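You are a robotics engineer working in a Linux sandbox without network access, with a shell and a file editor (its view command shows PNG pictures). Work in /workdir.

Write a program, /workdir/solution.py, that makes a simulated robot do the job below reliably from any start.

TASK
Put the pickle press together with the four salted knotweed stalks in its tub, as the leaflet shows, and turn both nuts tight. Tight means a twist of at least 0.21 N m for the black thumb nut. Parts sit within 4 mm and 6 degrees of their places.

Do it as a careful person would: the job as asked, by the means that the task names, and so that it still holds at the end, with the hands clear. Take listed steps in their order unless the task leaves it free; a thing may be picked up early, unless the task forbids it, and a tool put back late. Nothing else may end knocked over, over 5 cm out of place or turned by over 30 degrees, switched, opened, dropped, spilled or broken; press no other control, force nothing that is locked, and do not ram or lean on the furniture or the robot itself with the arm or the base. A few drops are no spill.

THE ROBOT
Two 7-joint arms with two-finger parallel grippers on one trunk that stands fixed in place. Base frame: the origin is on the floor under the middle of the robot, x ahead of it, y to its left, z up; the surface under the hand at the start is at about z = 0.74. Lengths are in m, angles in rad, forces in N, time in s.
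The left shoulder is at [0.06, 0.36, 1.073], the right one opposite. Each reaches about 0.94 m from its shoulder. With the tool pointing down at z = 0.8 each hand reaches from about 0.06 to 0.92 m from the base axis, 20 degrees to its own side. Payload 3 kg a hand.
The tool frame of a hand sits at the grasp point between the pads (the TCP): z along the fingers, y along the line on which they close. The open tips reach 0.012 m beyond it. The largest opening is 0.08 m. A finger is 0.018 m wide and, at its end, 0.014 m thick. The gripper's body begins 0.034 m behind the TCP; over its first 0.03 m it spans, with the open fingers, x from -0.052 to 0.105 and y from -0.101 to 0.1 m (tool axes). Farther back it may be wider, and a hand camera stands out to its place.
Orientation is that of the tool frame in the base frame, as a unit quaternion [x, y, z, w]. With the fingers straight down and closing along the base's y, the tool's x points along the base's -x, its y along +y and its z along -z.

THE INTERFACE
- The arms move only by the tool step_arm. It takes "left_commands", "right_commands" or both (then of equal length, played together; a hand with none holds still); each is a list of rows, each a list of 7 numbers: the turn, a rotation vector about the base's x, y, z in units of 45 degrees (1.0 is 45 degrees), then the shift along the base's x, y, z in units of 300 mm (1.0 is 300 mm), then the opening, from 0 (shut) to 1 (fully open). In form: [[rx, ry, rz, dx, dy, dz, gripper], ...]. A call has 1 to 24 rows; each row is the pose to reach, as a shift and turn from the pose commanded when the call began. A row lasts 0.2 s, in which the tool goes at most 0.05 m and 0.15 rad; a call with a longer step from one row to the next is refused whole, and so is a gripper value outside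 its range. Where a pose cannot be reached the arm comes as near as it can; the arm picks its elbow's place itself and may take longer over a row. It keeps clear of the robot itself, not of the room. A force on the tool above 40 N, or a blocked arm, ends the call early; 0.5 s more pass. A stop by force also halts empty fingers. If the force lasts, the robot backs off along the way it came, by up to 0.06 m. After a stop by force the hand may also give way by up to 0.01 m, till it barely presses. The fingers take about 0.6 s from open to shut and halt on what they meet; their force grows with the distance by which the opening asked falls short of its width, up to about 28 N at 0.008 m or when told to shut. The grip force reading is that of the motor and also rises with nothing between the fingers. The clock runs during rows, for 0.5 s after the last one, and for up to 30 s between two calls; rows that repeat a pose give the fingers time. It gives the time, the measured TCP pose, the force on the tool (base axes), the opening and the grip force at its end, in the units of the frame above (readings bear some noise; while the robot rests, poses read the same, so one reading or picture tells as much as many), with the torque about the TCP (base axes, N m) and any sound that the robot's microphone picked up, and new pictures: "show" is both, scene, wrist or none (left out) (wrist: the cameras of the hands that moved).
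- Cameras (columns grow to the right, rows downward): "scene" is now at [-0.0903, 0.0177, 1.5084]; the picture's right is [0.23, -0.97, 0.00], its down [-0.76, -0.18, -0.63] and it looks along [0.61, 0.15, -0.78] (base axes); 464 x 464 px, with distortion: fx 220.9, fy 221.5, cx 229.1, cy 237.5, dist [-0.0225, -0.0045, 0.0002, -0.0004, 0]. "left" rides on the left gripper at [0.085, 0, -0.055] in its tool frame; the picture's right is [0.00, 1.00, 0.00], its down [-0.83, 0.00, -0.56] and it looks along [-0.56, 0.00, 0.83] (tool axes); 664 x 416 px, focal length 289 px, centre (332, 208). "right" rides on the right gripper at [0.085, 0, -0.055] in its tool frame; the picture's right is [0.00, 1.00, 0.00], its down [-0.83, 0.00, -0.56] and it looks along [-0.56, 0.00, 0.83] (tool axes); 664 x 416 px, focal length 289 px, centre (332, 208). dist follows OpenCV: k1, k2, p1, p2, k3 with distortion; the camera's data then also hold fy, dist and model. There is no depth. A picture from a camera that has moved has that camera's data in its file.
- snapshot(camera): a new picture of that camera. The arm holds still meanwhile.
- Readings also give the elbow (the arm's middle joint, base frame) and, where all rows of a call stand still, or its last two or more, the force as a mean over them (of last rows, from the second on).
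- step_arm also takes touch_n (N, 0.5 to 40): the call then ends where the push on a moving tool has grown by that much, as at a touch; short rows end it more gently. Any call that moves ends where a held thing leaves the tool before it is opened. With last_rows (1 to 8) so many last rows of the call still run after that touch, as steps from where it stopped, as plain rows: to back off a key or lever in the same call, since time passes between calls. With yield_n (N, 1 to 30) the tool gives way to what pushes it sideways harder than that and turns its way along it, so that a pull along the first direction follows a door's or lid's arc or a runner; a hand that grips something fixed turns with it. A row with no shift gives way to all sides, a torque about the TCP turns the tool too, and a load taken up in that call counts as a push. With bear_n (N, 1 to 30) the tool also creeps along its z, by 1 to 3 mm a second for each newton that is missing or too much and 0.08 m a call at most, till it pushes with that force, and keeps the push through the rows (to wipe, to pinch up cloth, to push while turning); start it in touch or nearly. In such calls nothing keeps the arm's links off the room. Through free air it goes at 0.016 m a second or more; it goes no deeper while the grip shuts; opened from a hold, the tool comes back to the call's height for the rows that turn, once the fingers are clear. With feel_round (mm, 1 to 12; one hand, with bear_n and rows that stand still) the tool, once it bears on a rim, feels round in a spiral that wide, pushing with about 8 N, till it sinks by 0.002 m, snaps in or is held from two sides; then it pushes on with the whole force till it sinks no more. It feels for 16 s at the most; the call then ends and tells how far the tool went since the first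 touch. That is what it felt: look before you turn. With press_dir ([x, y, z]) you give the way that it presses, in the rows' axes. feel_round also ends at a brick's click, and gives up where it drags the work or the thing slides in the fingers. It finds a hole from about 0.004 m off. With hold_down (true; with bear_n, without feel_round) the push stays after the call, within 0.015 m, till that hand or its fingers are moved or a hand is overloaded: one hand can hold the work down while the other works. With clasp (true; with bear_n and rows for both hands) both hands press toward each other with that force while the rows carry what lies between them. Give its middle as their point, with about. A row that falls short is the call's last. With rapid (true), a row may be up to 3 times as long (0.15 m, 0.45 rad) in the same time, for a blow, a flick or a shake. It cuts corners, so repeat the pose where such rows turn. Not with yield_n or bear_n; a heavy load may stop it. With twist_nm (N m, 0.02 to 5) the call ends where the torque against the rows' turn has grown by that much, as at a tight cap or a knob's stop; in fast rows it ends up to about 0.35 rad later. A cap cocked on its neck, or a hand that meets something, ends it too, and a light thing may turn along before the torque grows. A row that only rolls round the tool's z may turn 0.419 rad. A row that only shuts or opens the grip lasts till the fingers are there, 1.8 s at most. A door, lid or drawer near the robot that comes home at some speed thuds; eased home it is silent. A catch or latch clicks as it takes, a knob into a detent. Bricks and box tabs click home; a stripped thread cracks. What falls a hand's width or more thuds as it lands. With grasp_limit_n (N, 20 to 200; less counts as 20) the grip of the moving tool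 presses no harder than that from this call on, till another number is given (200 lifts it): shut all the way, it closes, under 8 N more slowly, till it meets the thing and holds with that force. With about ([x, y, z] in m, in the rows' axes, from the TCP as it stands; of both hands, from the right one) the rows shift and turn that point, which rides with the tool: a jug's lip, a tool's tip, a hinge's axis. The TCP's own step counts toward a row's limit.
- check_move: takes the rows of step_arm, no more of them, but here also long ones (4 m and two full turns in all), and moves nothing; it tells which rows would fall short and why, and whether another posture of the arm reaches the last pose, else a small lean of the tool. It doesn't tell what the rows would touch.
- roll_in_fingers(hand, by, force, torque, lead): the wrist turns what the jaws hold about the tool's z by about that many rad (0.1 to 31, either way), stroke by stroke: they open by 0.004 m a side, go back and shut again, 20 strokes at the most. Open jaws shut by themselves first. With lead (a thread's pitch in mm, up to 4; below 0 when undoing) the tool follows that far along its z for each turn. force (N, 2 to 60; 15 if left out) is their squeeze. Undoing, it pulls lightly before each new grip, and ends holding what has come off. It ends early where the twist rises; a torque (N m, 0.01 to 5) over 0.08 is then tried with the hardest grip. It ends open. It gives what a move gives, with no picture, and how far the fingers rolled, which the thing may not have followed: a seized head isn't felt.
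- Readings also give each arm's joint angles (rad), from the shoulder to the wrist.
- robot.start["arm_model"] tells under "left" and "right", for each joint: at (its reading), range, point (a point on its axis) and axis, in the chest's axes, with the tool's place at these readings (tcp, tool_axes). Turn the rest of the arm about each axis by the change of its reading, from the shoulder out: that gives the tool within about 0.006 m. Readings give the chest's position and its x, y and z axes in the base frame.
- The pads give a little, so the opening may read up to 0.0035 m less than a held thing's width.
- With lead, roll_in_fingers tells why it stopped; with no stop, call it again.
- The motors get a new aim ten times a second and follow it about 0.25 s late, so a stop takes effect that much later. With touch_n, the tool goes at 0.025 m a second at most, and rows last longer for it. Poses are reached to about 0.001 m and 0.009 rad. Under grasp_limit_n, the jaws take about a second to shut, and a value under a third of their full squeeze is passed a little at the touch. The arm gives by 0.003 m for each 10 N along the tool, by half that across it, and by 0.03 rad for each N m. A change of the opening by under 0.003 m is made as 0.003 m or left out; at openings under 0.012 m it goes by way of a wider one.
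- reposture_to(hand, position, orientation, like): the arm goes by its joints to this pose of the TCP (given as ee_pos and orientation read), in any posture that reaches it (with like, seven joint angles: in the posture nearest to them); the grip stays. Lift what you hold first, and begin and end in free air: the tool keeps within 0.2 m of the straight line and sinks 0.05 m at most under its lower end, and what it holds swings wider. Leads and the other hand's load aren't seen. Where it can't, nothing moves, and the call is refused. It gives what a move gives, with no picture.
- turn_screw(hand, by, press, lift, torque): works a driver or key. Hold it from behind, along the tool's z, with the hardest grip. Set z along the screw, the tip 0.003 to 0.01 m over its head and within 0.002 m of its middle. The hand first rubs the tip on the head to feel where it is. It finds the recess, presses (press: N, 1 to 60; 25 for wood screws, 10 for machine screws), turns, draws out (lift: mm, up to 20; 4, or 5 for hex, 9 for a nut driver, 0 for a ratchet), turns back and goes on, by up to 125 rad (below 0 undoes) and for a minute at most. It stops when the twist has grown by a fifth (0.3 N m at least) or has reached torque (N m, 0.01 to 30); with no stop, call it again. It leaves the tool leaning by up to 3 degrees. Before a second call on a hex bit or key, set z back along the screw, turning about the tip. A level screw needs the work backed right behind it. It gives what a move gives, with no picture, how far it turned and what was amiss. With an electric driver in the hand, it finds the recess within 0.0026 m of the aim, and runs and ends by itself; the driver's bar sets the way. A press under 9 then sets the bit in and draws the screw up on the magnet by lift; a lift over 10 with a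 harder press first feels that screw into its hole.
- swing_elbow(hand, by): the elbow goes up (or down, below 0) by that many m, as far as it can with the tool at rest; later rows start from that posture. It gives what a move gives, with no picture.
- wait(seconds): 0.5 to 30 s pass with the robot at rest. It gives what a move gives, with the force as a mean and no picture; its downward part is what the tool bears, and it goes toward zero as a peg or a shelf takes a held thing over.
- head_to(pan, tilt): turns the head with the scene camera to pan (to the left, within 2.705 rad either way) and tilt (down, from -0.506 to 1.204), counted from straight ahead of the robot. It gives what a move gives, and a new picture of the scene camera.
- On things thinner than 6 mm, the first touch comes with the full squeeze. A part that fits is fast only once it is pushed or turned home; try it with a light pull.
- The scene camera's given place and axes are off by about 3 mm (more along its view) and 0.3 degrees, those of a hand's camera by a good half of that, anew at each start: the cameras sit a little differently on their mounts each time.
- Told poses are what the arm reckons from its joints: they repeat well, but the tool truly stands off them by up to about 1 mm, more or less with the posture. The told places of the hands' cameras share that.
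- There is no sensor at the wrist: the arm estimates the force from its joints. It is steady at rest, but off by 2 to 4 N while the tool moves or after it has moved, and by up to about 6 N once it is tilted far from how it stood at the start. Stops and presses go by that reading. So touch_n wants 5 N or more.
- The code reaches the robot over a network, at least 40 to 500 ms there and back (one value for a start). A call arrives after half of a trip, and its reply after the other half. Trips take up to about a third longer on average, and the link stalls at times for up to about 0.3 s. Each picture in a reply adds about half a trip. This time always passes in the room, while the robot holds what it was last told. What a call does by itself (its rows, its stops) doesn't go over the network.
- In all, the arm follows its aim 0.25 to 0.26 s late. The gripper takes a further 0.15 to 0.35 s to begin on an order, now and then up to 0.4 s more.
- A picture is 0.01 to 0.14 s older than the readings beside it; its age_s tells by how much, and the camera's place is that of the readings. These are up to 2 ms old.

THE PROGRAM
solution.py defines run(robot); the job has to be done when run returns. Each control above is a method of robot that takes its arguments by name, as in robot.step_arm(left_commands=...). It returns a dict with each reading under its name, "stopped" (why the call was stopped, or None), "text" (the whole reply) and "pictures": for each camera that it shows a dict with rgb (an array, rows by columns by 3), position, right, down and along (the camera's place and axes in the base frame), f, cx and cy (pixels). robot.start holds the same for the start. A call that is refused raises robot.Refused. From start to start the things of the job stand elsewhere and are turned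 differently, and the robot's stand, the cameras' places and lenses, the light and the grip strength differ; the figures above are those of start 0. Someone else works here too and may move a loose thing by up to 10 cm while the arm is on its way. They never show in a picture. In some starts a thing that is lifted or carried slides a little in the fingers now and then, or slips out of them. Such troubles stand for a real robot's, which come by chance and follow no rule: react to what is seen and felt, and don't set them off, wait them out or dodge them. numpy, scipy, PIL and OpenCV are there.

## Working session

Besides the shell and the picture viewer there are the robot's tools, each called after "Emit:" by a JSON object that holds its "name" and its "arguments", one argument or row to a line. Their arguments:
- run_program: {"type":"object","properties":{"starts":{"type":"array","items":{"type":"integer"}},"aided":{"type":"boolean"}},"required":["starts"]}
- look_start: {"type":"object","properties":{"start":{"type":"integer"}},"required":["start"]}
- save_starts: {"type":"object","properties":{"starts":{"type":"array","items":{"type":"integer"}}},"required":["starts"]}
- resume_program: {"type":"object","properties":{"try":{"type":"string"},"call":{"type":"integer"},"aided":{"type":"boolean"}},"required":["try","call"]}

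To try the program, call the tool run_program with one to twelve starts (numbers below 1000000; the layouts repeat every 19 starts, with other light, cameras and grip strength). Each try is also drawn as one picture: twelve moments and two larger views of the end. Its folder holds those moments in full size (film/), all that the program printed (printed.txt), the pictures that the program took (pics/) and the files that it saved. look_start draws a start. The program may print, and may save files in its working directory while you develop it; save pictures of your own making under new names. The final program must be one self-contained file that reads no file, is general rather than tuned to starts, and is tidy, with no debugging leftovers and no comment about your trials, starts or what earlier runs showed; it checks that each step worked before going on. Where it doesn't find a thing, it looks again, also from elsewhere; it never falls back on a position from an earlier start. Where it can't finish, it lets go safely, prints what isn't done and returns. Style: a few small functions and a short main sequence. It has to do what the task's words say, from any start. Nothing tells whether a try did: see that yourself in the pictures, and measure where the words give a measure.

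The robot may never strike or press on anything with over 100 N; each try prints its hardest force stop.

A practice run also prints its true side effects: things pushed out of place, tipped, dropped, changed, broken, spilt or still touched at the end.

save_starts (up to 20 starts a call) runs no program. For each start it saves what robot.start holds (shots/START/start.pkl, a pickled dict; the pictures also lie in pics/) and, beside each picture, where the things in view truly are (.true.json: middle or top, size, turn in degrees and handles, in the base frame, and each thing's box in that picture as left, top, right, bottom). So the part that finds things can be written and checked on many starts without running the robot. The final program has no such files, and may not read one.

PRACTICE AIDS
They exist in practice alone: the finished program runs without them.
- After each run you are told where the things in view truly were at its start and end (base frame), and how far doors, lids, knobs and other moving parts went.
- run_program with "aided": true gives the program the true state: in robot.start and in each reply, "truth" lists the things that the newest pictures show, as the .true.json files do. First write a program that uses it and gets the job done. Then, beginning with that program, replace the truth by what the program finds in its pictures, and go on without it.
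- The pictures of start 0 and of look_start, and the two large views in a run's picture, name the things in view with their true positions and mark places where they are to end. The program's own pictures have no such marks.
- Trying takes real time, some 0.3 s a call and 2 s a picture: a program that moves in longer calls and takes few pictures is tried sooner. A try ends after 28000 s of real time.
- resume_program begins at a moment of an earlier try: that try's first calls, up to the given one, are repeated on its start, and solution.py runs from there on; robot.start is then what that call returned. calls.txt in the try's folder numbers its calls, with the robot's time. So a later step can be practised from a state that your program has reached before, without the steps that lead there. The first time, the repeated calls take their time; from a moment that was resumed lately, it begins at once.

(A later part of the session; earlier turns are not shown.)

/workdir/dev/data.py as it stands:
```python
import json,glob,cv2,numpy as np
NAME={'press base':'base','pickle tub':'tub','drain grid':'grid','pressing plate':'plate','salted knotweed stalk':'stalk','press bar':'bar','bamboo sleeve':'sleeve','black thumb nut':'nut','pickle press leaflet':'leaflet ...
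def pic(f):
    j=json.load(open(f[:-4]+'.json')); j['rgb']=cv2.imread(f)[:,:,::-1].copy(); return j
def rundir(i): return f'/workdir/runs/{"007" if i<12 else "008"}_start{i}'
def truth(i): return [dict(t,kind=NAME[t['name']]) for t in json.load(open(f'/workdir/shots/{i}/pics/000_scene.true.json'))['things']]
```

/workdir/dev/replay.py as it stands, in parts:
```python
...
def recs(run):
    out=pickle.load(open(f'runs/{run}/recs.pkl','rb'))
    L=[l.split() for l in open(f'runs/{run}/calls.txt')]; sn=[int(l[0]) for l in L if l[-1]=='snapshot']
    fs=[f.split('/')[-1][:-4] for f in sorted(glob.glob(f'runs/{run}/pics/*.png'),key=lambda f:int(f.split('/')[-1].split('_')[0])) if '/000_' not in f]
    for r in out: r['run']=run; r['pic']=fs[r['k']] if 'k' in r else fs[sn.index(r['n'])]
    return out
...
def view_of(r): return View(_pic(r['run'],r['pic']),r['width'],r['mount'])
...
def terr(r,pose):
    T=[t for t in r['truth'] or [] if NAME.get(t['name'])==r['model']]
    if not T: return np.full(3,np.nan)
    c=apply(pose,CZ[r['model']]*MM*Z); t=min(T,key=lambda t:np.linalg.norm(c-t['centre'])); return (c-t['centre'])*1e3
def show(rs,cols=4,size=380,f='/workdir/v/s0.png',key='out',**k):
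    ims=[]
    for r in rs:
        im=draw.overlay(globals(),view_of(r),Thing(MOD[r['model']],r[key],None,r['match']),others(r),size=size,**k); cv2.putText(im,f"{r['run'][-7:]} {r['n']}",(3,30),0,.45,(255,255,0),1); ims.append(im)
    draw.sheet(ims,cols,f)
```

View /workdir/v/a.png

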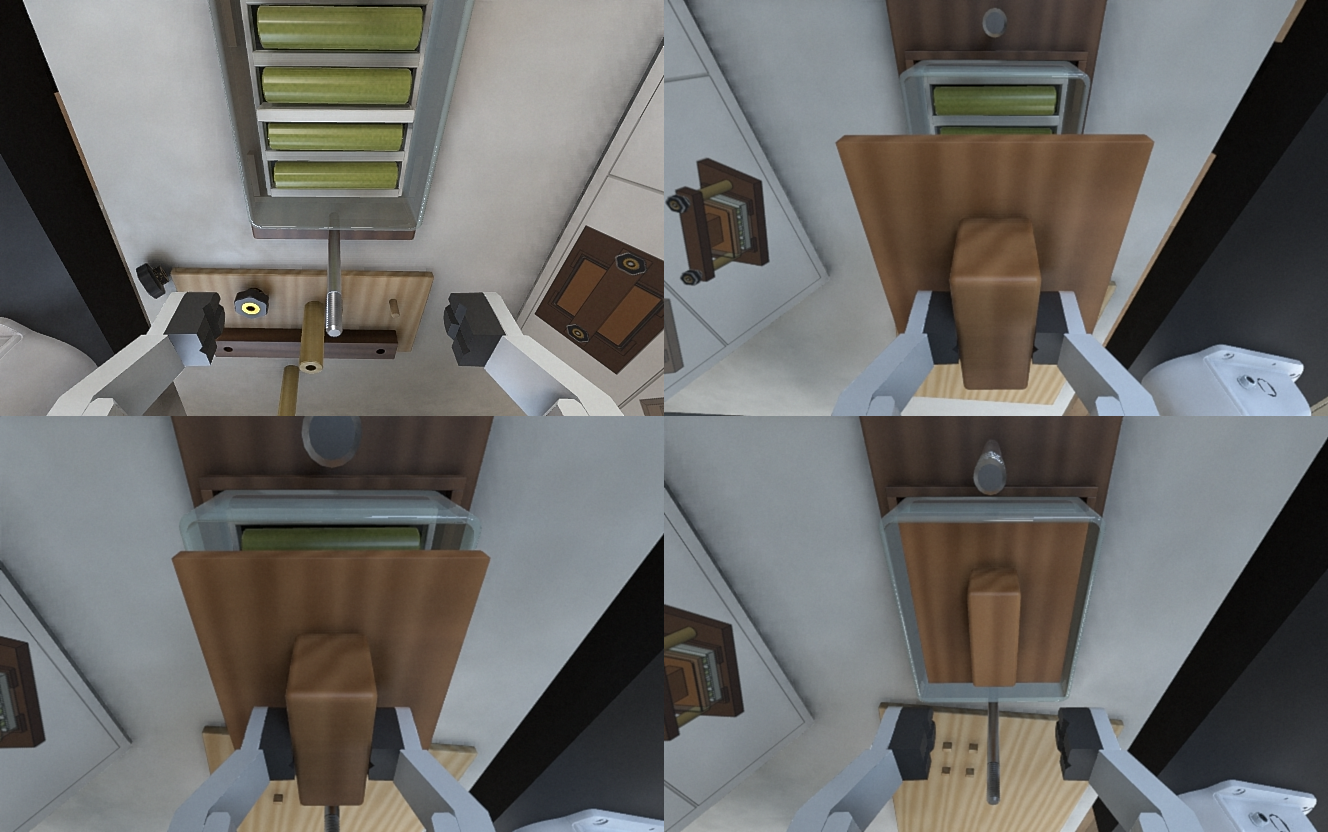

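```bash
cd /workdir && cat dev/draw.py | head -40; python3 - <<'E'
exec(open('dev/replay.py').read())
np.set_printoptions(suppress=True,precision=2,linewidth=200)
R=[]
for run in ('011_start2','011_start7','011_start10','011_start11'):
    rs=recs(run)
    # relative error held - base in tool frame, last look
    last={}
    for i,r in enumerate(rs):
        if not r['others'] and r['model']!='base':
            b=[q for q in rs if q['n']==r['n'] and q['model']=='base']
            if b:
                v=view_of(r); e=terr(r,r['out'])-terr(b[-1],b[-1]['out'])
                R.append((r['model'],run,r['n'],v.tool[:3,:3].T@e,v.tool[:3,:3].T@terr(r,r['out']),r['match'],r))
for m in ('tub','grid','plate','sleeve','bar','nut'):
    print(m)
    for x in R:
        if x[0]==m and (m in('tub','grid','plate')): print('  ',x[1][4:],x[2],x[3],x[4],round(x[5],2))
    E=np.array([x[3] for x in R if x[0]==m]); print('  mean',np.nanmean(E,0),'sd',np.nanstd(E,0))
show([x[6] for x in R if x[0]=='plate'][1::2],cols=2,size=560)
E
```

```text
import cv2,numpy as np
def overlay(G,view,thing,others=(),size=380,pad=25,gain=1.25,dots=True):
    e=G['visible_edges'](thing.model,thing.pose,view,list(others)); allp=view.project(G['apply'](thing.pose,thing.model.edges[:,:3]))
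    lo=np.clip(allp.min(0)-pad,0,view.shape-20); hi=np.clip(allp.max(0)+pad,20,view.shape); c=(lo+hi)/2; r=max(hi-lo)/2; s=size/2/r
    M=np.array([[-s,0,size/2+s*c[0]],[0,-s,size/2+s*c[1]]]); im=cv2.warpAffine(np.clip(view.image[:,:,::-1]*gain,0,255).astype(np.uint8),M,(size,size),flags=cv2.INTER_CUBIC)
    if len(e) and dots:
        w=G['carried'](thing.pose,e); a,off,st=G['strongest'](view,w,3); p=view.project(w[:,:3])@M[:,:2].T+M[:,2]
        for q,o,t in zip(p,off,st): cv2.circle(im,(int(q[0]*4+.5),int(q[1]*4+.5)),5,(0,255,0) if t>.5 and abs(o)<1 else (0,255,255) if t>.5 else (0,0,255),-1,cv2.LINE_AA,2)
    cv2.putText(im,f'{thing.model.name} {thing.match:.2f}',(3,14),0,.5,(255,255,0),1)
    return im
def sheet(ims,cols,f='/workdir/v/s0.png'):
    ims=list(ims)
    while len(ims)%cols: ims.append(np.zeros_like(ims[0]))
    cv2.imwrite(f,np.vstack([np.hstack(ims[r:r+cols]) for r in range(0,len(ims),cols)]))
tub
   start2 26 [-0.22  0.61 -0.49] [-1.2   0.24 -0.51] 0.58
   start2 28 [-0.98 -0.12 -0.38] [-1.53 -0.55 -0.33] 0.57
   start7 26 [ 1.   -0.23  1.52] [1.82 1.39 1.77] 0.52
   start7 28 [ 1.22 -0.57  1.14] [2.5  1.1  1.52] 0.52
   start10 45 [-0.69 -0.84 -0.52] [-0.82 -0.42 -0.41] 0.44
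   start10 47 [ 0.15 -0.66 -0.32] [ 0.15 -0.56 -0.21] 0.45
   start11 44 [ 0.31 -0.17  5.56] [ 0.66 -0.07  5.74] 0.35
   start11 46 [-0.72 -0.19  6.88] [-0.3   0.1   7.08] 0.42
  mean [ 0.01 -0.27  1.67] sd [0.76 0.41 2.74]
grid
   start2 48 [ 0.69 -0.5   0.79] [0.32 0.35 0.72] 0.8
   start2 50 [ 0.37 -0.69 -0.13] [-0.26  0.22 -0.17] 0.79
   start7 47 [1.28 0.95 1.9 ] [3.8  0.42 1.9 ] 0.61
   start7 49 [ 0.92 -0.73  1.39] [ 3.37 -0.    1.48] 0.63
   start10 65 [ 1.34 -1.07  0.17] [ 1.07 -0.15  0.26] 0.66
   start10 67 [ 0.64 -0.24 -0.2 ] [ 0.72  0.91 -0.01] 0.7
   start11 65 [-1.   -0.27  0.85] [-0.49 -0.1   1.02] 0.68
   start11 67 [-0.81  0.65  0.66] [-0.72 -0.14  0.81] 0.71
  mean [ 0.43 -0.24  0.68] sd [0.83 0.65 0.68]
plate
   start2 155 [ 1.99 -0.31  0.02] [ 2.44 -0.13  0.06] 0.73
   start2 157 [ 1.51  0.1  -0.18] [ 1.93  0.46 -0.06] 0.76
   start7 151 [-0.94  0.18  0.58] [ 0.55 -1.12  0.78] 0.84
   start7 153 [-0.05  0.25 -0.4 ] [ 1.54 -0.92 -0.17] 0.83
   start10 180 [1.07 0.34 0.46] [ 0.08 -0.18  0.45] 0.69
   start10 182 [-0.04 -0.03 -0.07] [ 0.02 -0.68 -0.04] 0.73
   start11 168 [-1.09 -0.23  0.91] [-0.3  -0.6   1.05] 0.71
   start11 170 [-0.24  0.03  0.82] [ 0.11 -0.33  0.9 ] 0.76
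  mean [0.27 0.04 0.27] sd [1.05 0.21 0.46]
sleeve
  mean [-0.38 -0.07  0.19] sd [0.48 0.4  0.68]
bar
  mean [ 0.55 -0.34  0.19] sd [1.03 0.5  0.58]
nut
  mean [-0.2  -0.1   0.04] sd [0.69 0.49 0.41]
```

View /workdir/v/s0.png

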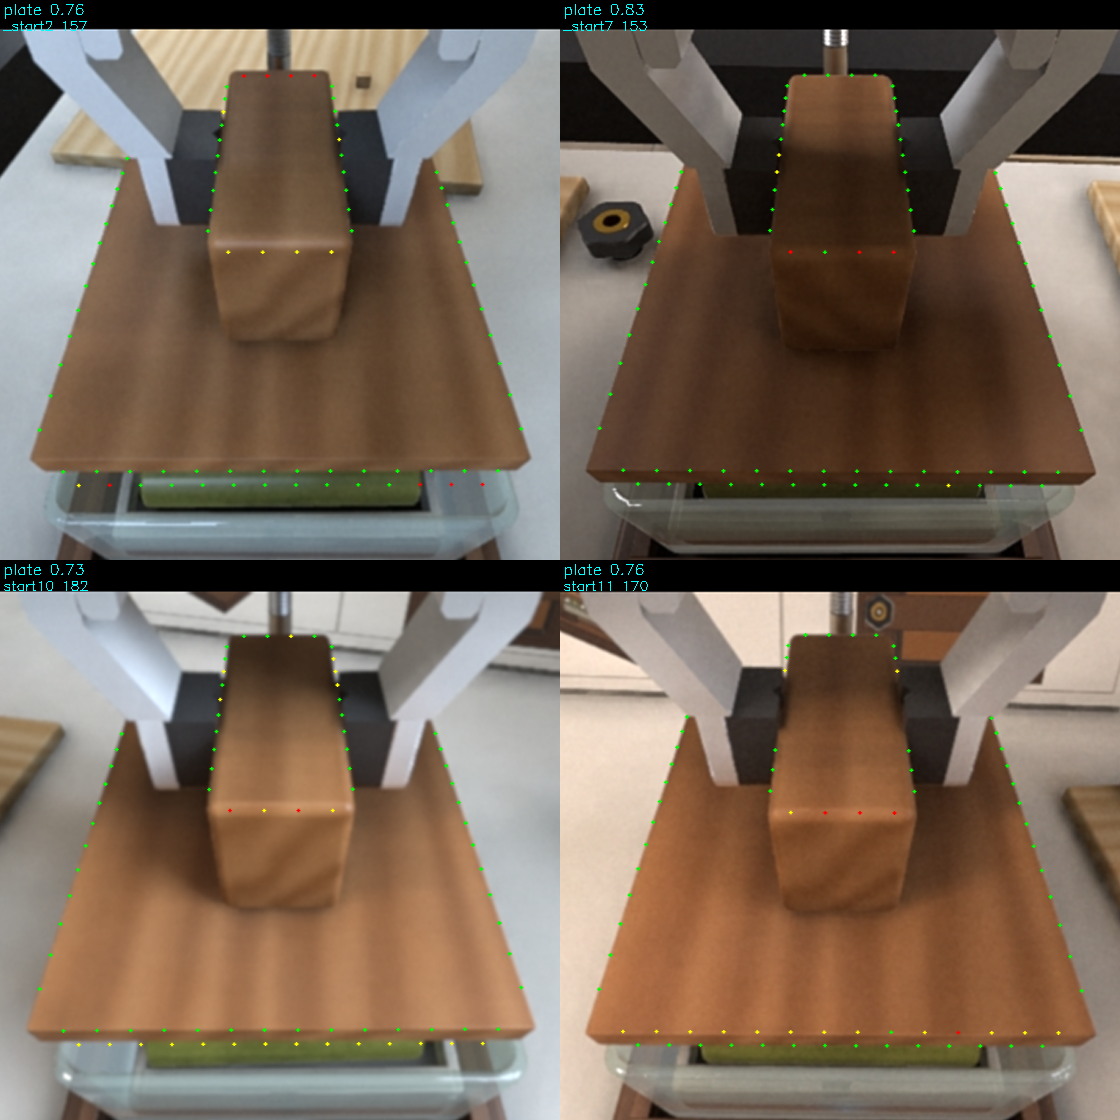

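Emit:
{"name": "run_program", "arguments": {
  "starts": [19,20,22,23,24,25,27,28,31,32,33,34],
  "aided": true
}}

```text
start 19: the program ran to its end; ended at 258 s after 239 calls; force stops 0; side effects: pp tub is still touched; picture: runs/012_start19/film.png
truly, at the start (base frame, m): press base middle [0.461, -0.003, 0.798], turned -5.0 degrees; pickle tub middle [0.489, 0.353, 0.771], turned -88.0 degrees; drain grid middle [0.359, 0.35, 0.758], turned -88.0 degrees; pressing plate middle [0.346, 0.18, 0.767], turned 163.0 degrees; salted knotweed stalk middle [0.442, 0.202, 0.757], turned -88.0 degrees; salted knotweed stalk middle [0.47, 0.203, 0.757], turned -88.0 degrees; salted knotweed stalk middle [0.537, 0.135, 0.757], turned -147.0 degrees; salted knotweed stalk middle [0.6, 0.258, 0.748], turned 93.0 degrees; press bar middle [0.465, -0.259, 0.757], turned -5.0 degrees; bamboo sleeve middle [0.511, -0.113, 0.75], turned 10.0 degrees; bamboo sleeve middle [0.456, -0.171, 0.78], turned -70.0 degrees; black thumb nut middle [0.405, -0.18, 0.757], turned 90.0 degrees; black thumb nut middle [0.291, -0.042, 0.748], turned -18.0 degrees; fittings board middle [0.435, -0.21, 0.753], turned -90.0 degrees; pickle press leaflet middle [0.721, -0.014, 0.873], turned -86.0 degrees; pickling board middle [0.427, 0.277, 0.749], turned -88.0 degrees
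truly, at the end (base frame, m): press base middle [0.469, -0.002, 0.798], turned -5.0 degrees; pickle tub middle [0.409, 0.551, 1.037], turned 0.0 degrees; drain grid middle [0.359, 0.35, 0.758], turned -88.0 degrees; pressing plate middle [0.346, 0.18, 0.767], turned 163.0 degrees; salted knotweed stalk middle [0.442, 0.202, 0.757], turned -88.0 degrees; salted knotweed stalk middle [0.47, 0.203, 0.757], turned -88.0 degrees; salted knotweed stalk middle [0.537, 0.135, 0.757], turned -147.0 degrees; salted knotweed stalk middle [0.6, 0.258, 0.748], turned 93.0 degrees; press bar middle [0.465, -0.259, 0.757], turned -5.0 degrees; bamboo sleeve middle [0.511, -0.113, 0.75], turned 10.0 degrees; bamboo sleeve middle [0.456, -0.171, 0.78], turned -70.0 degrees; black thumb nut middle [0.405, -0.18, 0.757], turned 90.0 degrees; black thumb nut middle [0.291, -0.042, 0.748], turned -18.0 degrees; fittings board middle [0.435, -0.21, 0.753], turned -90.0 degrees; pickling board middle [0.427, 0.277, 0.749], turned -88.0 degrees
Taking stock again: the tub does not go into its place.
Taking stock again: there is no room to put the tub down.
Taking stock again: there is no room to put the tub down.
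Taking stock again: there is no room to put the tub down.
Taking stock again: there is no room to put the tub down.
Taking stock again: there is no room to put the tub down.
Not done: fitting the tub, fitting the grid, fitting the stalk, fitting the plate, fitting the sleeve, fitting the bar, fitting the nut, tightening the nuts.

start 20: the program ran to its end; ended at 518 s after 386 calls; force stops 0; side effects: none; picture: runs/012_start20/film.png
truly, at the start (base frame, m): press base middle [0.366, -0.033, 0.798], turned 161.0 degrees; pickle tub middle [0.445, 0.315, 0.771], turned -88.0 degrees; drain grid middle [0.292, 0.309, 0.758], turned -111.0 degrees; pressing plate middle [0.292, 0.138, 0.767], turned 15.0 degrees; salted knotweed stalk middle [0.4, 0.163, 0.757], turned -88.0 degrees; salted knotweed stalk middle [0.542, 0.024, 0.748], turned 64.0 degrees; salted knotweed stalk middle [0.456, 0.165, 0.757], turned -88.0 degrees; salted knotweed stalk middle [0.596, 0.204, 0.749], turned 94.0 degrees; press bar middle [0.385, -0.295, 0.757], turned 0.0 degrees; bamboo sleeve middle [0.536, -0.145, 0.771], turned -143.0 degrees; bamboo sleeve middle [0.43, -0.242, 0.78], turned -118.0 degrees; black thumb nut middle [0.376, -0.245, 0.757], turned 107.0 degrees; black thumb nut middle [0.241, -0.231, 0.748], turned -179.0 degrees; fittings board middle [0.385, -0.26, 0.753], turned -90.0 degrees; pickle press leaflet middle [0.702, -0.01, 0.873], turned -94.0 degrees; pickling board middle [0.384, 0.238, 0.749], turned -88.0 degrees
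truly, at the end (base frame, m): press base middle [0.366, -0.034, 0.798], turned 160.0 degrees; pickle tub middle [0.366, -0.034, 0.782], turned -20.0 degrees; drain grid middle [0.366, -0.034, 0.773], turned 160.0 degrees; pressing plate middle [0.365, -0.035, 0.803], turned -20.0 degrees; salted knotweed stalk middle [0.402, -0.048, 0.776], turned 70.0 degrees; press bar middle [0.366, -0.034, 0.829], turned -20.0 degrees; bamboo sleeve middle [0.444, -0.063, 0.791], turned -89.0 degrees; bamboo sleeve middle [0.288, -0.005, 0.791], turned -119.0 degrees; black thumb nut middle [0.444, -0.063, 0.846], turned 106.0 degrees; black thumb nut middle [0.289, -0.005, 0.847], turned 176.0 degrees; fittings board middle [0.385, -0.26, 0.753], turned -90.0 degrees
The press is put together and both nuts are tight.

start 22: the program ran to its end; ended at 1081 s after 735 calls; force stops 0; side effects: none; picture: runs/012_start22/film.png
truly, at the start (base frame, m): press base middle [0.416, -0.008, 0.798], turned -94.0 degrees; pickle tub middle [0.449, 0.36, 0.771], turned -90.0 degrees; drain grid middle [0.295, 0.364, 0.758], turned -177.0 degrees; pressing plate middle [0.301, 0.193, 0.767], turned -44.0 degrees; salted knotweed stalk middle [0.549, 0.385, 0.748], turned -88.0 degrees; salted knotweed stalk middle [0.426, 0.21, 0.757], turned -90.0 degrees; salted knotweed stalk middle [0.537, 0.022, 0.748], turned 70.0 degrees; salted knotweed stalk middle [0.574, 0.228, 0.748], turned 140.0 degrees; press bar middle [0.379, -0.251, 0.757], turned 2.0 degrees; bamboo sleeve middle [0.541, -0.193, 0.771], turned -130.0 degrees; bamboo sleeve middle [0.412, -0.185, 0.78], turned -88.0 degrees; black thumb nut middle [0.358, -0.179, 0.757], turned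 176.0 degrees; black thumb nut middle [0.253, -0.099, 0.748], turned 78.0 degrees; pickle press leaflet middle [0.698, -0.049, 0.873], turned -82.0 degrees; fittings board middle [0.378, -0.216, 0.753], turned -88.0 degrees; pickling board middle [0.385, 0.285, 0.749], turned -90.0 degrees
truly, at the end (base frame, m): press base middle [0.42, -0.011, 0.798], turned -97.0 degrees; pickle tub middle [0.421, -0.012, 0.782], turned -97.0 degrees; drain grid middle [0.423, -0.013, 0.773], turned 83.0 degrees; pressing plate middle [0.42, -0.013, 0.803], turned -97.0 degrees; salted knotweed stalk middle [0.416, -0.053, 0.776], turned 173.0 degrees; press bar middle [0.421, -0.01, 0.829], turned 83.0 degrees; bamboo sleeve middle [0.43, 0.071, 0.791], turned -89.0 degrees; bamboo sleeve middle [0.41, -0.093, 0.791], turned -91.0 degrees; black thumb nut middle [0.41, -0.093, 0.846], turned 157.0 degrees; black thumb nut middle [0.43, 0.071, 0.846], turned 91.0 degrees; fittings board middle [0.378, -0.216, 0.753], turned -88.0 degrees; pickling board middle [0.385, 0.285, 0.749], turned -90.0 degrees
Taking stock again: the tub does not go into its place.
The press is put together and both nuts are tight.

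start 23: the program ran to its end; ended at 710 s after 442 calls; force stops 0; side effects: none; picture: runs/012_start23/film.png
truly, at the start (base frame, m): press base middle [0.371, -0.043, 0.798], turned 53.0 degrees; pickle tub middle [0.425, 0.341, 0.771], turned 105.0 degrees; drain grid middle [0.279, 0.318, 0.758], turned 110.0 degrees; pressing plate middle [0.315, 0.178, 0.767], turned -87.0 degrees; salted knotweed stalk middle [0.556, 0.305, 0.748], turned -148.0 degrees; salted knotweed stalk middle [0.422, 0.183, 0.757], turned -87.0 degrees; salted knotweed stalk middle [0.45, 0.185, 0.757], turned -87.0 degrees; salted knotweed stalk middle [0.538, -0.062, 0.748], turned -117.0 degrees; press bar middle [0.365, -0.294, 0.757], turned -170.0 degrees; bamboo sleeve middle [0.473, -0.36, 0.771], turned -104.0 degrees; bamboo sleeve middle [0.42, -0.23, 0.78], turned -90.0 degrees; black thumb nut middle [0.355, -0.23, 0.757], turned 90.0 degrees; black thumb nut middle [0.24, -0.213, 0.748], turned 13.0 degrees; pickle press leaflet middle [0.707, -0.07, 0.873], turned -98.0 degrees; fittings board middle [0.385, -0.26, 0.753], turned -90.0 degrees; pickling board middle [0.377, 0.256, 0.749], turned -87.0 degrees
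truly, at the end (base frame, m): press base middle [0.368, -0.039, 0.798], turned 48.0 degrees; pickle tub middle [0.369, -0.039, 0.782], turned 49.0 degrees; drain grid middle [0.368, -0.038, 0.773], turned 49.0 degrees; pressing plate middle [0.369, -0.039, 0.803], turned -131.0 degrees; press bar middle [0.368, -0.039, 0.829], turned -132.0 degrees; bamboo sleeve middle [0.423, 0.023, 0.791], turned -84.0 degrees; bamboo sleeve middle [0.312, -0.101, 0.791], turned -132.0 degrees; black thumb nut middle [0.313, -0.101, 0.846], turned 56.0 degrees; black thumb nut middle [0.424, 0.023, 0.846], turned 115.0 degrees; fittings board middle [0.385, -0.26, 0.753], turned -90.0 degrees
Taking stock again: the fingers met something on their way to the nut.
The press is put together and both nuts are tight.

start 24: the program ran to its end; ended at 583 s after 435 calls; force stops 0; side effects: none; picture: runs/012_start24/film.png
truly, at the start (base frame, m): press base middle [0.4, -0.006, 0.798], turned -89.0 degrees; pickle tub middle [0.441, 0.379, 0.771], turned -90.0 degrees; drain grid middle [0.296, 0.473, 0.757], turned 109.0 degrees; pressing plate middle [0.285, 0.231, 0.767], turned 139.0 degrees; salted knotweed stalk middle [0.39, 0.229, 0.757], turned -90.0 degrees; salted knotweed stalk middle [0.482, 0.109, 0.748], turned 174.0 degrees; salted knotweed stalk middle [0.446, 0.229, 0.757], turned -90.0 degrees; salted knotweed stalk middle [0.555, 0.27, 0.748], turned -133.0 degrees; press bar middle [0.385, -0.245, 0.757], turned 0.0 degrees; bamboo sleeve middle [0.542, -0.069, 0.771], turned 26.0 degrees; bamboo sleeve middle [0.42, -0.18, 0.78], turned -90.0 degrees; black thumb nut middle [0.355, -0.18, 0.757], turned 90.0 degrees;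 black thumb nut middle [0.282, -0.072, 0.748], turned 100.0 degrees; pickle press leaflet middle [0.677, -0.042, 0.873], turned -90.0 degrees; pickling board middle [0.377, 0.304, 0.749], turned -90.0 degrees; fittings board middle [0.385, -0.21, 0.753], turned -90.0 degrees
truly, at the end (base frame, m): press base middle [0.412, -0.01, 0.798], turned -100.0 degrees; pickle tub middle [0.412, -0.009, 0.782], turned -100.0 degrees; drain grid middle [0.412, -0.009, 0.773], turned -100.0 degrees; pressing plate middle [0.412, -0.011, 0.803], turned 80.0 degrees; salted knotweed stalk middle [0.405, -0.047, 0.776], turned 171.0 degrees; press bar middle [0.412, -0.009, 0.829], turned 80.0 degrees; bamboo sleeve middle [0.398, -0.091, 0.791], turned -34.0 degrees; bamboo sleeve middle [0.426, 0.072, 0.791], turned -102.0 degrees; black thumb nut middle [0.398, -0.092, 0.846], turned 20.0 degrees; black thumb nut middle [0.427, 0.072, 0.846], turned 93.0 degrees; fittings board middle [0.385, -0.21, 0.753], turned -90.0 degrees; pickling board middle [0.376, 0.304, 0.749], turned -90.0 degrees
The press is put together and both nuts are tight.

start 25: the program ran to its end; ended at 757 s after 462 calls; force stops 0; side effects: none; picture: runs/012_start25/film.png
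truly, at the start (base frame, m): press base middle [0.467, -0.035, 0.798], turned -12.0 degrees; pickle tub middle [0.549, 0.36, 0.771], turned -90.0 degrees; drain grid middle [0.394, 0.362, 0.758], turned -168.0 degrees; pressing plate middle [0.383, 0.236, 0.767], turned 3.0 degrees; salted knotweed stalk middle [0.64, 0.046, 0.748], turned -46.0 degrees; salted knotweed stalk middle [0.703, 0.379, 0.748], turned 135.0 degrees; salted knotweed stalk middle [0.507, 0.112, 0.754], turned -124.0 degrees; salted knotweed stalk middle [0.683, 0.198, 0.749], turned 64.0 degrees; press bar middle [0.485, -0.245, 0.757], turned 0.0 degrees; bamboo sleeve middle [0.536, -0.33, 0.771], turned -9.0 degrees; bamboo sleeve middle [0.501, -0.162, 0.78], turned -95.0 degrees; black thumb nut middle [0.455, -0.18, 0.757], turned 90.0 degrees; black thumb nut middle [0.355, 0.089, 0.748], turned -2.0 degrees; pickle press leaflet middle [0.808, 0.035, 0.873], turned -92.0 degrees; pickling board middle [0.485, 0.285, 0.749], turned -90.0 degrees; fittings board middle [0.485, -0.21, 0.753], turned -90.0 degrees
truly, at the end (base frame, m): press base middle [0.472, -0.035, 0.798], turned -14.0 degrees; pickle tub middle [0.473, -0.035, 0.782], turned -14.0 degrees; drain grid middle [0.473, -0.035, 0.773], turned 165.0 degrees; pressing plate middle [0.474, -0.035, 0.803], turned -14.0 degrees; salted knotweed stalk middle [0.461, -0.031, 0.776], turned 75.0 degrees; salted knotweed stalk middle [0.486, -0.038, 0.776], turned 75.0 degrees; salted knotweed stalk middle [0.435, -0.024, 0.776], turned 75.0 degrees; salted knotweed stalk middle [0.51, -0.043, 0.776], turned 75.0 degrees; press bar middle [0.472, -0.034, 0.829], turned -14.0 degrees; bamboo sleeve middle [0.392,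 -0.015, 0.791], turned 6.0 degrees; bamboo sleeve middle [0.553, -0.055, 0.791], turned -82.0 degrees; black thumb nut middle [0.553, -0.056, 0.846], turned 57.0 degrees; black thumb nut middle [0.392, -0.015, 0.846], turned -5.0 degrees; fittings board middle [0.485, -0.21, 0.753], turned -90.0 degrees; pickling board middle [0.485, 0.285, 0.749], turned -90.0 degrees
The press is put together and both nuts are tight.

start 27: the program ran to its end; ended at 951 s after 733 calls; force stops 0; side effects: none; picture: runs/012_start27/film.png
truly, at the start (base frame, m): press base middle [0.512, -0.003, 0.798], turned -88.0 degrees; pickle tub middle [0.646, 0.358, 0.768], turned -178.0 degrees; drain grid middle [0.375, 0.445, 0.758], turned 99.0 degrees; pressing plate middle [0.404, 0.279, 0.767], turned -90.0 degrees; salted knotweed stalk middle [0.504, 0.23, 0.757], turned -87.0 degrees; salted knotweed stalk middle [0.611, 0.17, 0.757], turned 0.0 degrees; salted knotweed stalk middle [0.56, 0.234, 0.757], turned -87.0 degrees; salted knotweed stalk middle [0.518, 0.381, 0.757], turned 166.0 degrees; press bar middle [0.522, -0.257, 0.757], turned 172.0 degrees; bamboo sleeve middle [0.644, -0.134, 0.771], turned -85.0 degrees; bamboo sleeve middle [0.516, -0.19, 0.78], turned -86.0 degrees; black thumb nut middle [0.451, -0.195, 0.757], turned 94.0 degrees; black thumb nut middle [0.372, -0.093, 0.748], turned 160.0 degrees; pickling board middle [0.486, 0.304, 0.749], turned -87.0 degrees; fittings board middle [0.483, -0.222, 0.753], turned -86.0 degrees; pickle press leaflet middle [0.817, -0.022, 0.873], turned -79.0 degrees
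truly, at the end (base frame, m): press base middle [0.549, -0.006, 0.798], turned -108.0 degrees; pickle tub middle [0.55, -0.006, 0.782], turned 72.0 degrees; drain grid middle [0.55, -0.007, 0.773], turned 72.0 degrees; pressing plate middle [0.549, -0.007, 0.803], turned -108.0 degrees; salted knotweed stalk middle [0.536, -0.045, 0.776], turned 162.0 degrees; press bar middle [0.549, -0.006, 0.829], turned -108.0 degrees; bamboo sleeve middle [0.575, 0.072, 0.791], turned -104.0 degrees; bamboo sleeve middle [0.523, -0.085, 0.791], turned -133.0 degrees; black thumb nut middle [0.522, -0.085, 0.846], turned 9.0 degrees; black thumb nut middle [0.575, 0.073, 0.846], turned 141.0 degrees; fittings board middle [0.483, -0.222, 0.753], turned -86.0 degrees; pickling board middle [0.486, 0.304, 0.749], turned -87.0 degrees
Taking stock again: the tub is not where it was.
Taking stock again: the tub is not where it was.
Taking stock again: the tub is not where it was.
Taking stock again: the tub is not where it was.
Taking stock again: the press is not where it was.
The press is put together and both nuts are tight.

start 28: the program ran to its end; ended at 360 s after 282 calls; force stops 0; side effects: none; picture: runs/012_start28/film.png
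truly, at the start (base frame, m): press base middle [0.46, -0.005, 0.798], turned -90.0 degrees; pickle tub middle [0.499, 0.36, 0.771], turned -90.0 degrees; drain grid middle [0.347, 0.352, 0.758], turned -31.0 degrees; pressing plate middle [0.369, 0.21, 0.767], turned -90.0 degrees; salted knotweed stalk middle [0.612, 0.365, 0.748], turned 66.0 degrees; salted knotweed stalk middle [0.476, 0.21, 0.757], turned -90.0 degrees; salted knotweed stalk middle [0.63, 0.293, 0.749], turned -50.0 degrees; salted knotweed stalk middle [0.584, 0.055, 0.748], turned -29.0 degrees; press bar middle [0.427, -0.237, 0.757], turned -2.0 degrees; bamboo sleeve middle [0.595, -0.117, 0.771], turned 98.0 degrees; bamboo sleeve middle [0.463, -0.191, 0.78], turned -54.0 degrees; black thumb nut middle [0.399, -0.171, 0.757], turned 88.0 degrees; black thumb nut middle [0.341, 0.039, 0.748], turned -166.0 degrees; pickle press leaflet middle [0.742, -0.029, 0.873], turned -89.0 degrees; pickling board middle [0.435, 0.285, 0.749], turned -90.0 degrees; fittings board middle [0.428, -0.202, 0.753], turned -92.0 degrees
truly, at the end (base frame, m): press base middle [0.461, -0.005, 0.798], turned -90.0 degrees; pickle tub middle [0.462, -0.005, 0.782], turned -90.0 degrees; drain grid middle [0.463, -0.005, 0.773], turned -90.0 degrees; pressing plate middle [0.369, 0.21, 0.767], turned -90.0 degrees; salted knotweed stalk middle [0.462, -0.017, 0.776], turned 0.0 degrees; salted knotweed stalk middle [0.461, -0.045, 0.776], turned 180.0 degrees; salted knotweed stalk middle [0.461, 0.009, 0.776], turned 0.0 degrees; salted knotweed stalk middle [0.46, 0.035, 0.78], turned 0.0 degrees; press bar middle [0.427, -0.237, 0.757], turned -2.0 degrees; bamboo sleeve middle [0.595, -0.117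, 0.771], turned 98.0 degrees; bamboo sleeve middle [0.463, -0.191, 0.78], turned -54.0 degrees; black thumb nut middle [0.399, -0.171, 0.757], turned 88.0 degrees; black thumb nut middle [0.341, 0.039, 0.748], turned -166.0 degrees; fittings board middle [0.428, -0.202, 0.753], turned -92.0 degrees; pickling board middle [0.435, 0.285, 0.749], turned -90.0 degrees
Taking stock again: the stalk does not sit in its place.
Taking stock again: the fingers missed the stalk.
Taking stock again: the fingers missed the stalk.
Taking stock again: the fingers missed the stalk.
Taking stock again: the fingers missed the stalk.
Taking stock again: the fingers missed the stalk.
Not done: fitting the stalk, fitting the plate, fitting the sleeve, fitting the bar, fitting the nut, tightening the nuts.

start 31: the program ran to its end; ended at 675 s after 415 calls; force stops 0; side effects: none; picture: runs/012_start31/film.png
truly, at the start (base frame, m): press base middle [0.404, 0.002, 0.798], turned -89.0 degrees; pickle tub middle [0.471, 0.36, 0.771], turned 99.0 degrees; drain grid middle [0.319, 0.33, 0.758], turned -33.0 degrees; pressing plate middle [0.313, 0.201, 0.767], turned 0.0 degrees; salted knotweed stalk middle [0.398, 0.21, 0.757], turned -90.0 degrees; salted knotweed stalk middle [0.553, 0.092, 0.748], turned -92.0 degrees; salted knotweed stalk middle [0.454, 0.21, 0.757], turned -90.0 degrees; salted knotweed stalk middle [0.608, 0.203, 0.749], turned 72.0 degrees; press bar middle [0.381, -0.251, 0.757], turned 6.0 degrees; bamboo sleeve middle [0.491, -0.362, 0.771], turned 128.0 degrees; bamboo sleeve middle [0.409, -0.183, 0.78], turned -84.0 degrees; black thumb nut middle [0.333, -0.171, 0.757], turned -40.0 degrees; black thumb nut middle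 [0.272, -0.089, 0.748], turned -102.0 degrees; pickling board middle [0.385, 0.285, 0.749], turned -90.0 degrees; fittings board middle [0.377, -0.216, 0.753], turned -84.0 degrees; pickle press leaflet middle [0.715, -0.021, 0.873], turned -88.0 degrees
truly, at the end (base frame, m): press base middle [0.406, 0.0, 0.798], turned -90.0 degrees; pickle tub middle [0.408, 0.0, 0.782], turned 90.0 degrees; drain grid middle [0.407, 0.001, 0.773], turned 89.0 degrees; pressing plate middle [0.407, -0.001, 0.803], turned -90.0 degrees; press bar middle [0.406, 0.0, 0.829], turned 90.0 degrees; bamboo sleeve middle [0.407, -0.083, 0.791], turned 127.0 degrees; bamboo sleeve middle [0.407, 0.082, 0.791], turned -84.0 degrees; black thumb nut middle [0.407, -0.083, 0.846], turned -19.0 degrees; black thumb nut middle [0.406, 0.083, 0.846], turned -80.0 degrees; fittings board middle [0.377, -0.216, 0.753], turned -84.0 degrees; pickling board middle [0.385, 0.285, 0.749], turned -90.0 degrees
The press is put together and both nuts are tight.

start 32: the program ran to its end; ended at 250 s after 239 calls; force stops 0; side effects: pp tub is still touched; picture: runs/012_start32/film.png
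truly, at the start (base frame, m): press base middle [0.391, -0.057, 0.798], turned -95.0 degrees; pickle tub middle [0.607, 0.34, 0.762], turned 118.0 degrees; drain grid middle [0.303, 0.345, 0.758], turned -66.0 degrees; pressing plate middle [0.298, 0.181, 0.767], turned -167.0 degrees; salted knotweed stalk middle [0.398, 0.16, 0.757], turned -90.0 degrees; salted knotweed stalk middle [0.426, 0.16, 0.757], turned -90.0 degrees; salted knotweed stalk middle [0.454, 0.16, 0.757], turned -90.0 degrees; salted knotweed stalk middle [0.552, 0.181, 0.748], turned -109.0 degrees; press bar middle [0.385, -0.295, 0.757], turned 0.0 degrees; bamboo sleeve middle [0.497, -0.112, 0.771], turned -61.0 degrees; bamboo sleeve middle [0.42, -0.23, 0.78], turned -90.0 degrees; black thumb nut middle [0.354, -0.211, 0.757], turned 135.0 degrees; black thumb nut middle [0.265, -0.135, 0.748], turned -173.0 degrees; pickle press leaflet middle [0.718, -0.075, 0.873], turned -97.0 degrees; fittings board middle [0.385, -0.26, 0.753], turned -90.0 degrees; pickling board middle [0.385, 0.235, 0.749], turned -90.0 degrees
truly, at the end (base frame, m): press base middle [0.396, -0.05, 0.798], turned -98.0 degrees; pickle tub middle [0.411, 0.553, 1.037], turned -180.0 degrees; drain grid middle [0.303, 0.345, 0.758], turned -66.0 degrees; pressing plate middle [0.298, 0.181, 0.767], turned -167.0 degrees; salted knotweed stalk middle [0.398, 0.16, 0.757], turned -90.0 degrees; salted knotweed stalk middle [0.426, 0.16, 0.757], turned -90.0 degrees; salted knotweed stalk middle [0.454, 0.16, 0.757], turned -90.0 degrees; salted knotweed stalk middle [0.552, 0.181, 0.748], turned -109.0 degrees; press bar middle [0.385, -0.295, 0.757], turned 0.0 degrees; bamboo sleeve middle [0.497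, -0.112, 0.771], turned -61.0 degrees; bamboo sleeve middle [0.42, -0.23, 0.78], turned -90.0 degrees; black thumb nut middle [0.354, -0.211, 0.757], turned 135.0 degrees; black thumb nut middle [0.265, -0.135, 0.748], turned -173.0 degrees; fittings board middle [0.385, -0.26, 0.753], turned -90.0 degrees
Taking stock again: the tub does not go into its place.
Taking stock again: there is no room to put the tub down.
Taking stock again: there is no room to put the tub down.
Taking stock again: there is no room to put the tub down.
Taking stock again: there is no room to put the tub down.
Taking stock again: there is no room to put the tub down.
Not done: fitting the tub, fitting the grid, fitting the stalk, fitting the plate, fitting the sleeve, fitting the bar, fitting the nut, tightening the nuts.

start 33: the program ran to its end; ended at 557 s after 338 calls; force stops 0; side effects: none; picture: runs/012_start33/film.png
truly, at the start (base frame, m): press base middle [0.546, -0.102, 0.798], turned -98.0 degrees; pickle tub middle [0.783, 0.281, 0.762], turned 132.0 degrees; drain grid middle [0.51, 0.328, 0.758], turned 113.0 degrees; pressing plate middle [0.452, 0.12, 0.767], turned -33.0 degrees; salted knotweed stalk middle [0.548, 0.11, 0.757], turned -90.0 degrees; salted knotweed stalk middle [0.576, 0.11, 0.757], turned -90.0 degrees; salted knotweed stalk middle [0.717, 0.102, 0.749], turned -125.0 degrees; salted knotweed stalk middle [0.673, -0.018, 0.748], turned -46.0 degrees; press bar middle [0.539, -0.357, 0.757], turned 7.0 degrees; bamboo sleeve middle [0.693, -0.278, 0.75], turned -83.0 degrees; bamboo sleeve middle [0.566, -0.288, 0.78], turned -83.0 degrees; black thumb nut middle [0.502, -0.296, 0.757], turned 97.0 degrees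; black thumb nut middle [0.409, -0.035, 0.748], turned 10.0 degrees; pickling board middle [0.535, 0.185, 0.749], turned -90.0 degrees; fittings board middle [0.535, -0.322, 0.753], turned -83.0 degrees; pickle press leaflet middle [0.826, -0.108, 0.873], turned -89.0 degrees
truly, at the end (base frame, m): press base middle [0.546, -0.104, 0.798], turned -98.0 degrees; pickle tub middle [0.546, -0.105, 0.782], turned 82.0 degrees; drain grid middle [0.545, -0.104, 0.773], turned 82.0 degrees; pressing plate middle [0.546, -0.104, 0.803], turned -98.0 degrees; salted knotweed stalk middle [0.551, -0.066, 0.776], turned -8.0 degrees; salted knotweed stalk middle [0.54, -0.143, 0.776], turned -8.0 degrees; press bar middle [0.539, -0.357, 0.757], turned 7.0 degrees; bamboo sleeve middle [0.693, -0.278, 0.75], turned -83.0 degrees; bamboo sleeve middle [0.533, -0.186, 0.791], turned -58.0 degrees; black thumb nut middle [0.502, -0.296, 0.757], turned 97.0 degrees; black thumb nut middle [0.409, -0.035, 0.748], turned 10.0 degrees; fittings board middle [0.535, -0.322, 0.753], turned -83.0 degrees
Taking stock again: the fingers met something on their way to the sleeve.
Taking stock again: the fingers met something on their way to the sleeve.
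Taking stock again: the fingers met something on their way to the sleeve.
Taking stock again: the fingers met something on their way to the sleeve.
Taking stock again: the fingers met something on their way to the sleeve.
Taking stock again: the fingers met something on their way to the sleeve.
Not done: fitting the sleeve, fitting the bar, fitting the nut, tightening the nuts.

start 34: the program ran to its end; ended at 659 s after 472 calls; force stops 0; side effects: none; picture: runs/012_start34/film.png
truly, at the start (base frame, m): press base middle [0.372, -0.114, 0.798], turned 171.0 degrees; pickle tub middle [0.53, 0.292, 0.77], turned -82.0 degrees; drain grid middle [0.391, 0.33, 0.758], turned -179.0 degrees; pressing plate middle [0.303, 0.176, 0.767], turned 14.0 degrees; salted knotweed stalk middle [0.43, 0.131, 0.757], turned -80.0 degrees; salted knotweed stalk middle [0.458, 0.136, 0.757], turned -80.0 degrees; salted knotweed stalk middle [0.486, 0.141, 0.757], turned -80.0 degrees; salted knotweed stalk middle [0.513, 0.146, 0.757], turned -80.0 degrees; press bar middle [0.385, -0.345, 0.757], turned 0.0 degrees; bamboo sleeve middle [0.535, -0.129, 0.771], turned -153.0 degrees; bamboo sleeve middle [0.396, -0.295, 0.78], turned -40.0 degrees; black thumb nut middle [0.336, -0.273, 0.757], turned 0.0 degrees; black thumb nut middle [0.345, -0.437, 0.748], turned -50.0 degrees; pickling board middle [0.404, 0.203, 0.749], turned -80.0 degrees; pickle press leaflet middle [0.685, -0.143, 0.873], turned -91.0 degrees; fittings board middle [0.385, -0.31, 0.753], turned -90.0 degrees
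truly, at the end (base frame, m): press base middle [0.369, -0.123, 0.798], turned 166.0 degrees; pickle tub middle [0.368, -0.121, 0.782], turned -14.0 degrees; drain grid middle [0.368, -0.121, 0.773], turned 166.0 degrees; pressing plate middle [0.368, -0.121, 0.803], turned -14.0 degrees; salted knotweed stalk middle [0.33, -0.111, 0.776], turned -104.0 degrees; salted knotweed stalk middle [0.356, -0.118, 0.776], turned -104.0 degrees; salted knotweed stalk middle [0.38, -0.123, 0.776], turned -104.0 degrees; salted knotweed stalk middle [0.405, -0.129, 0.776], turned -104.0 degrees; press bar middle [0.368, -0.123, 0.829], turned -14.0 degrees; bamboo sleeve middle [0.289, -0.103, 0.791], turned -166.0 degrees; bamboo sleeve middle [0.449, -0.143, 0.791], turned -53.0 degrees; black thumb nut middle [0.288, -0.102, 0.846], turned -16.0 degrees; black thumb nut middle [0.449, -0.143, 0.846], turned -61.0 degrees; fittings board middle [0.385, -0.31, 0.753], turned -90.0 degrees; pickle press leaflet middle [0.685, -0.143, 0.873], turned -91.0 degrees
Taking stock again: the stalk does not sit in its place.
The press is put together and both nuts are tight.
```

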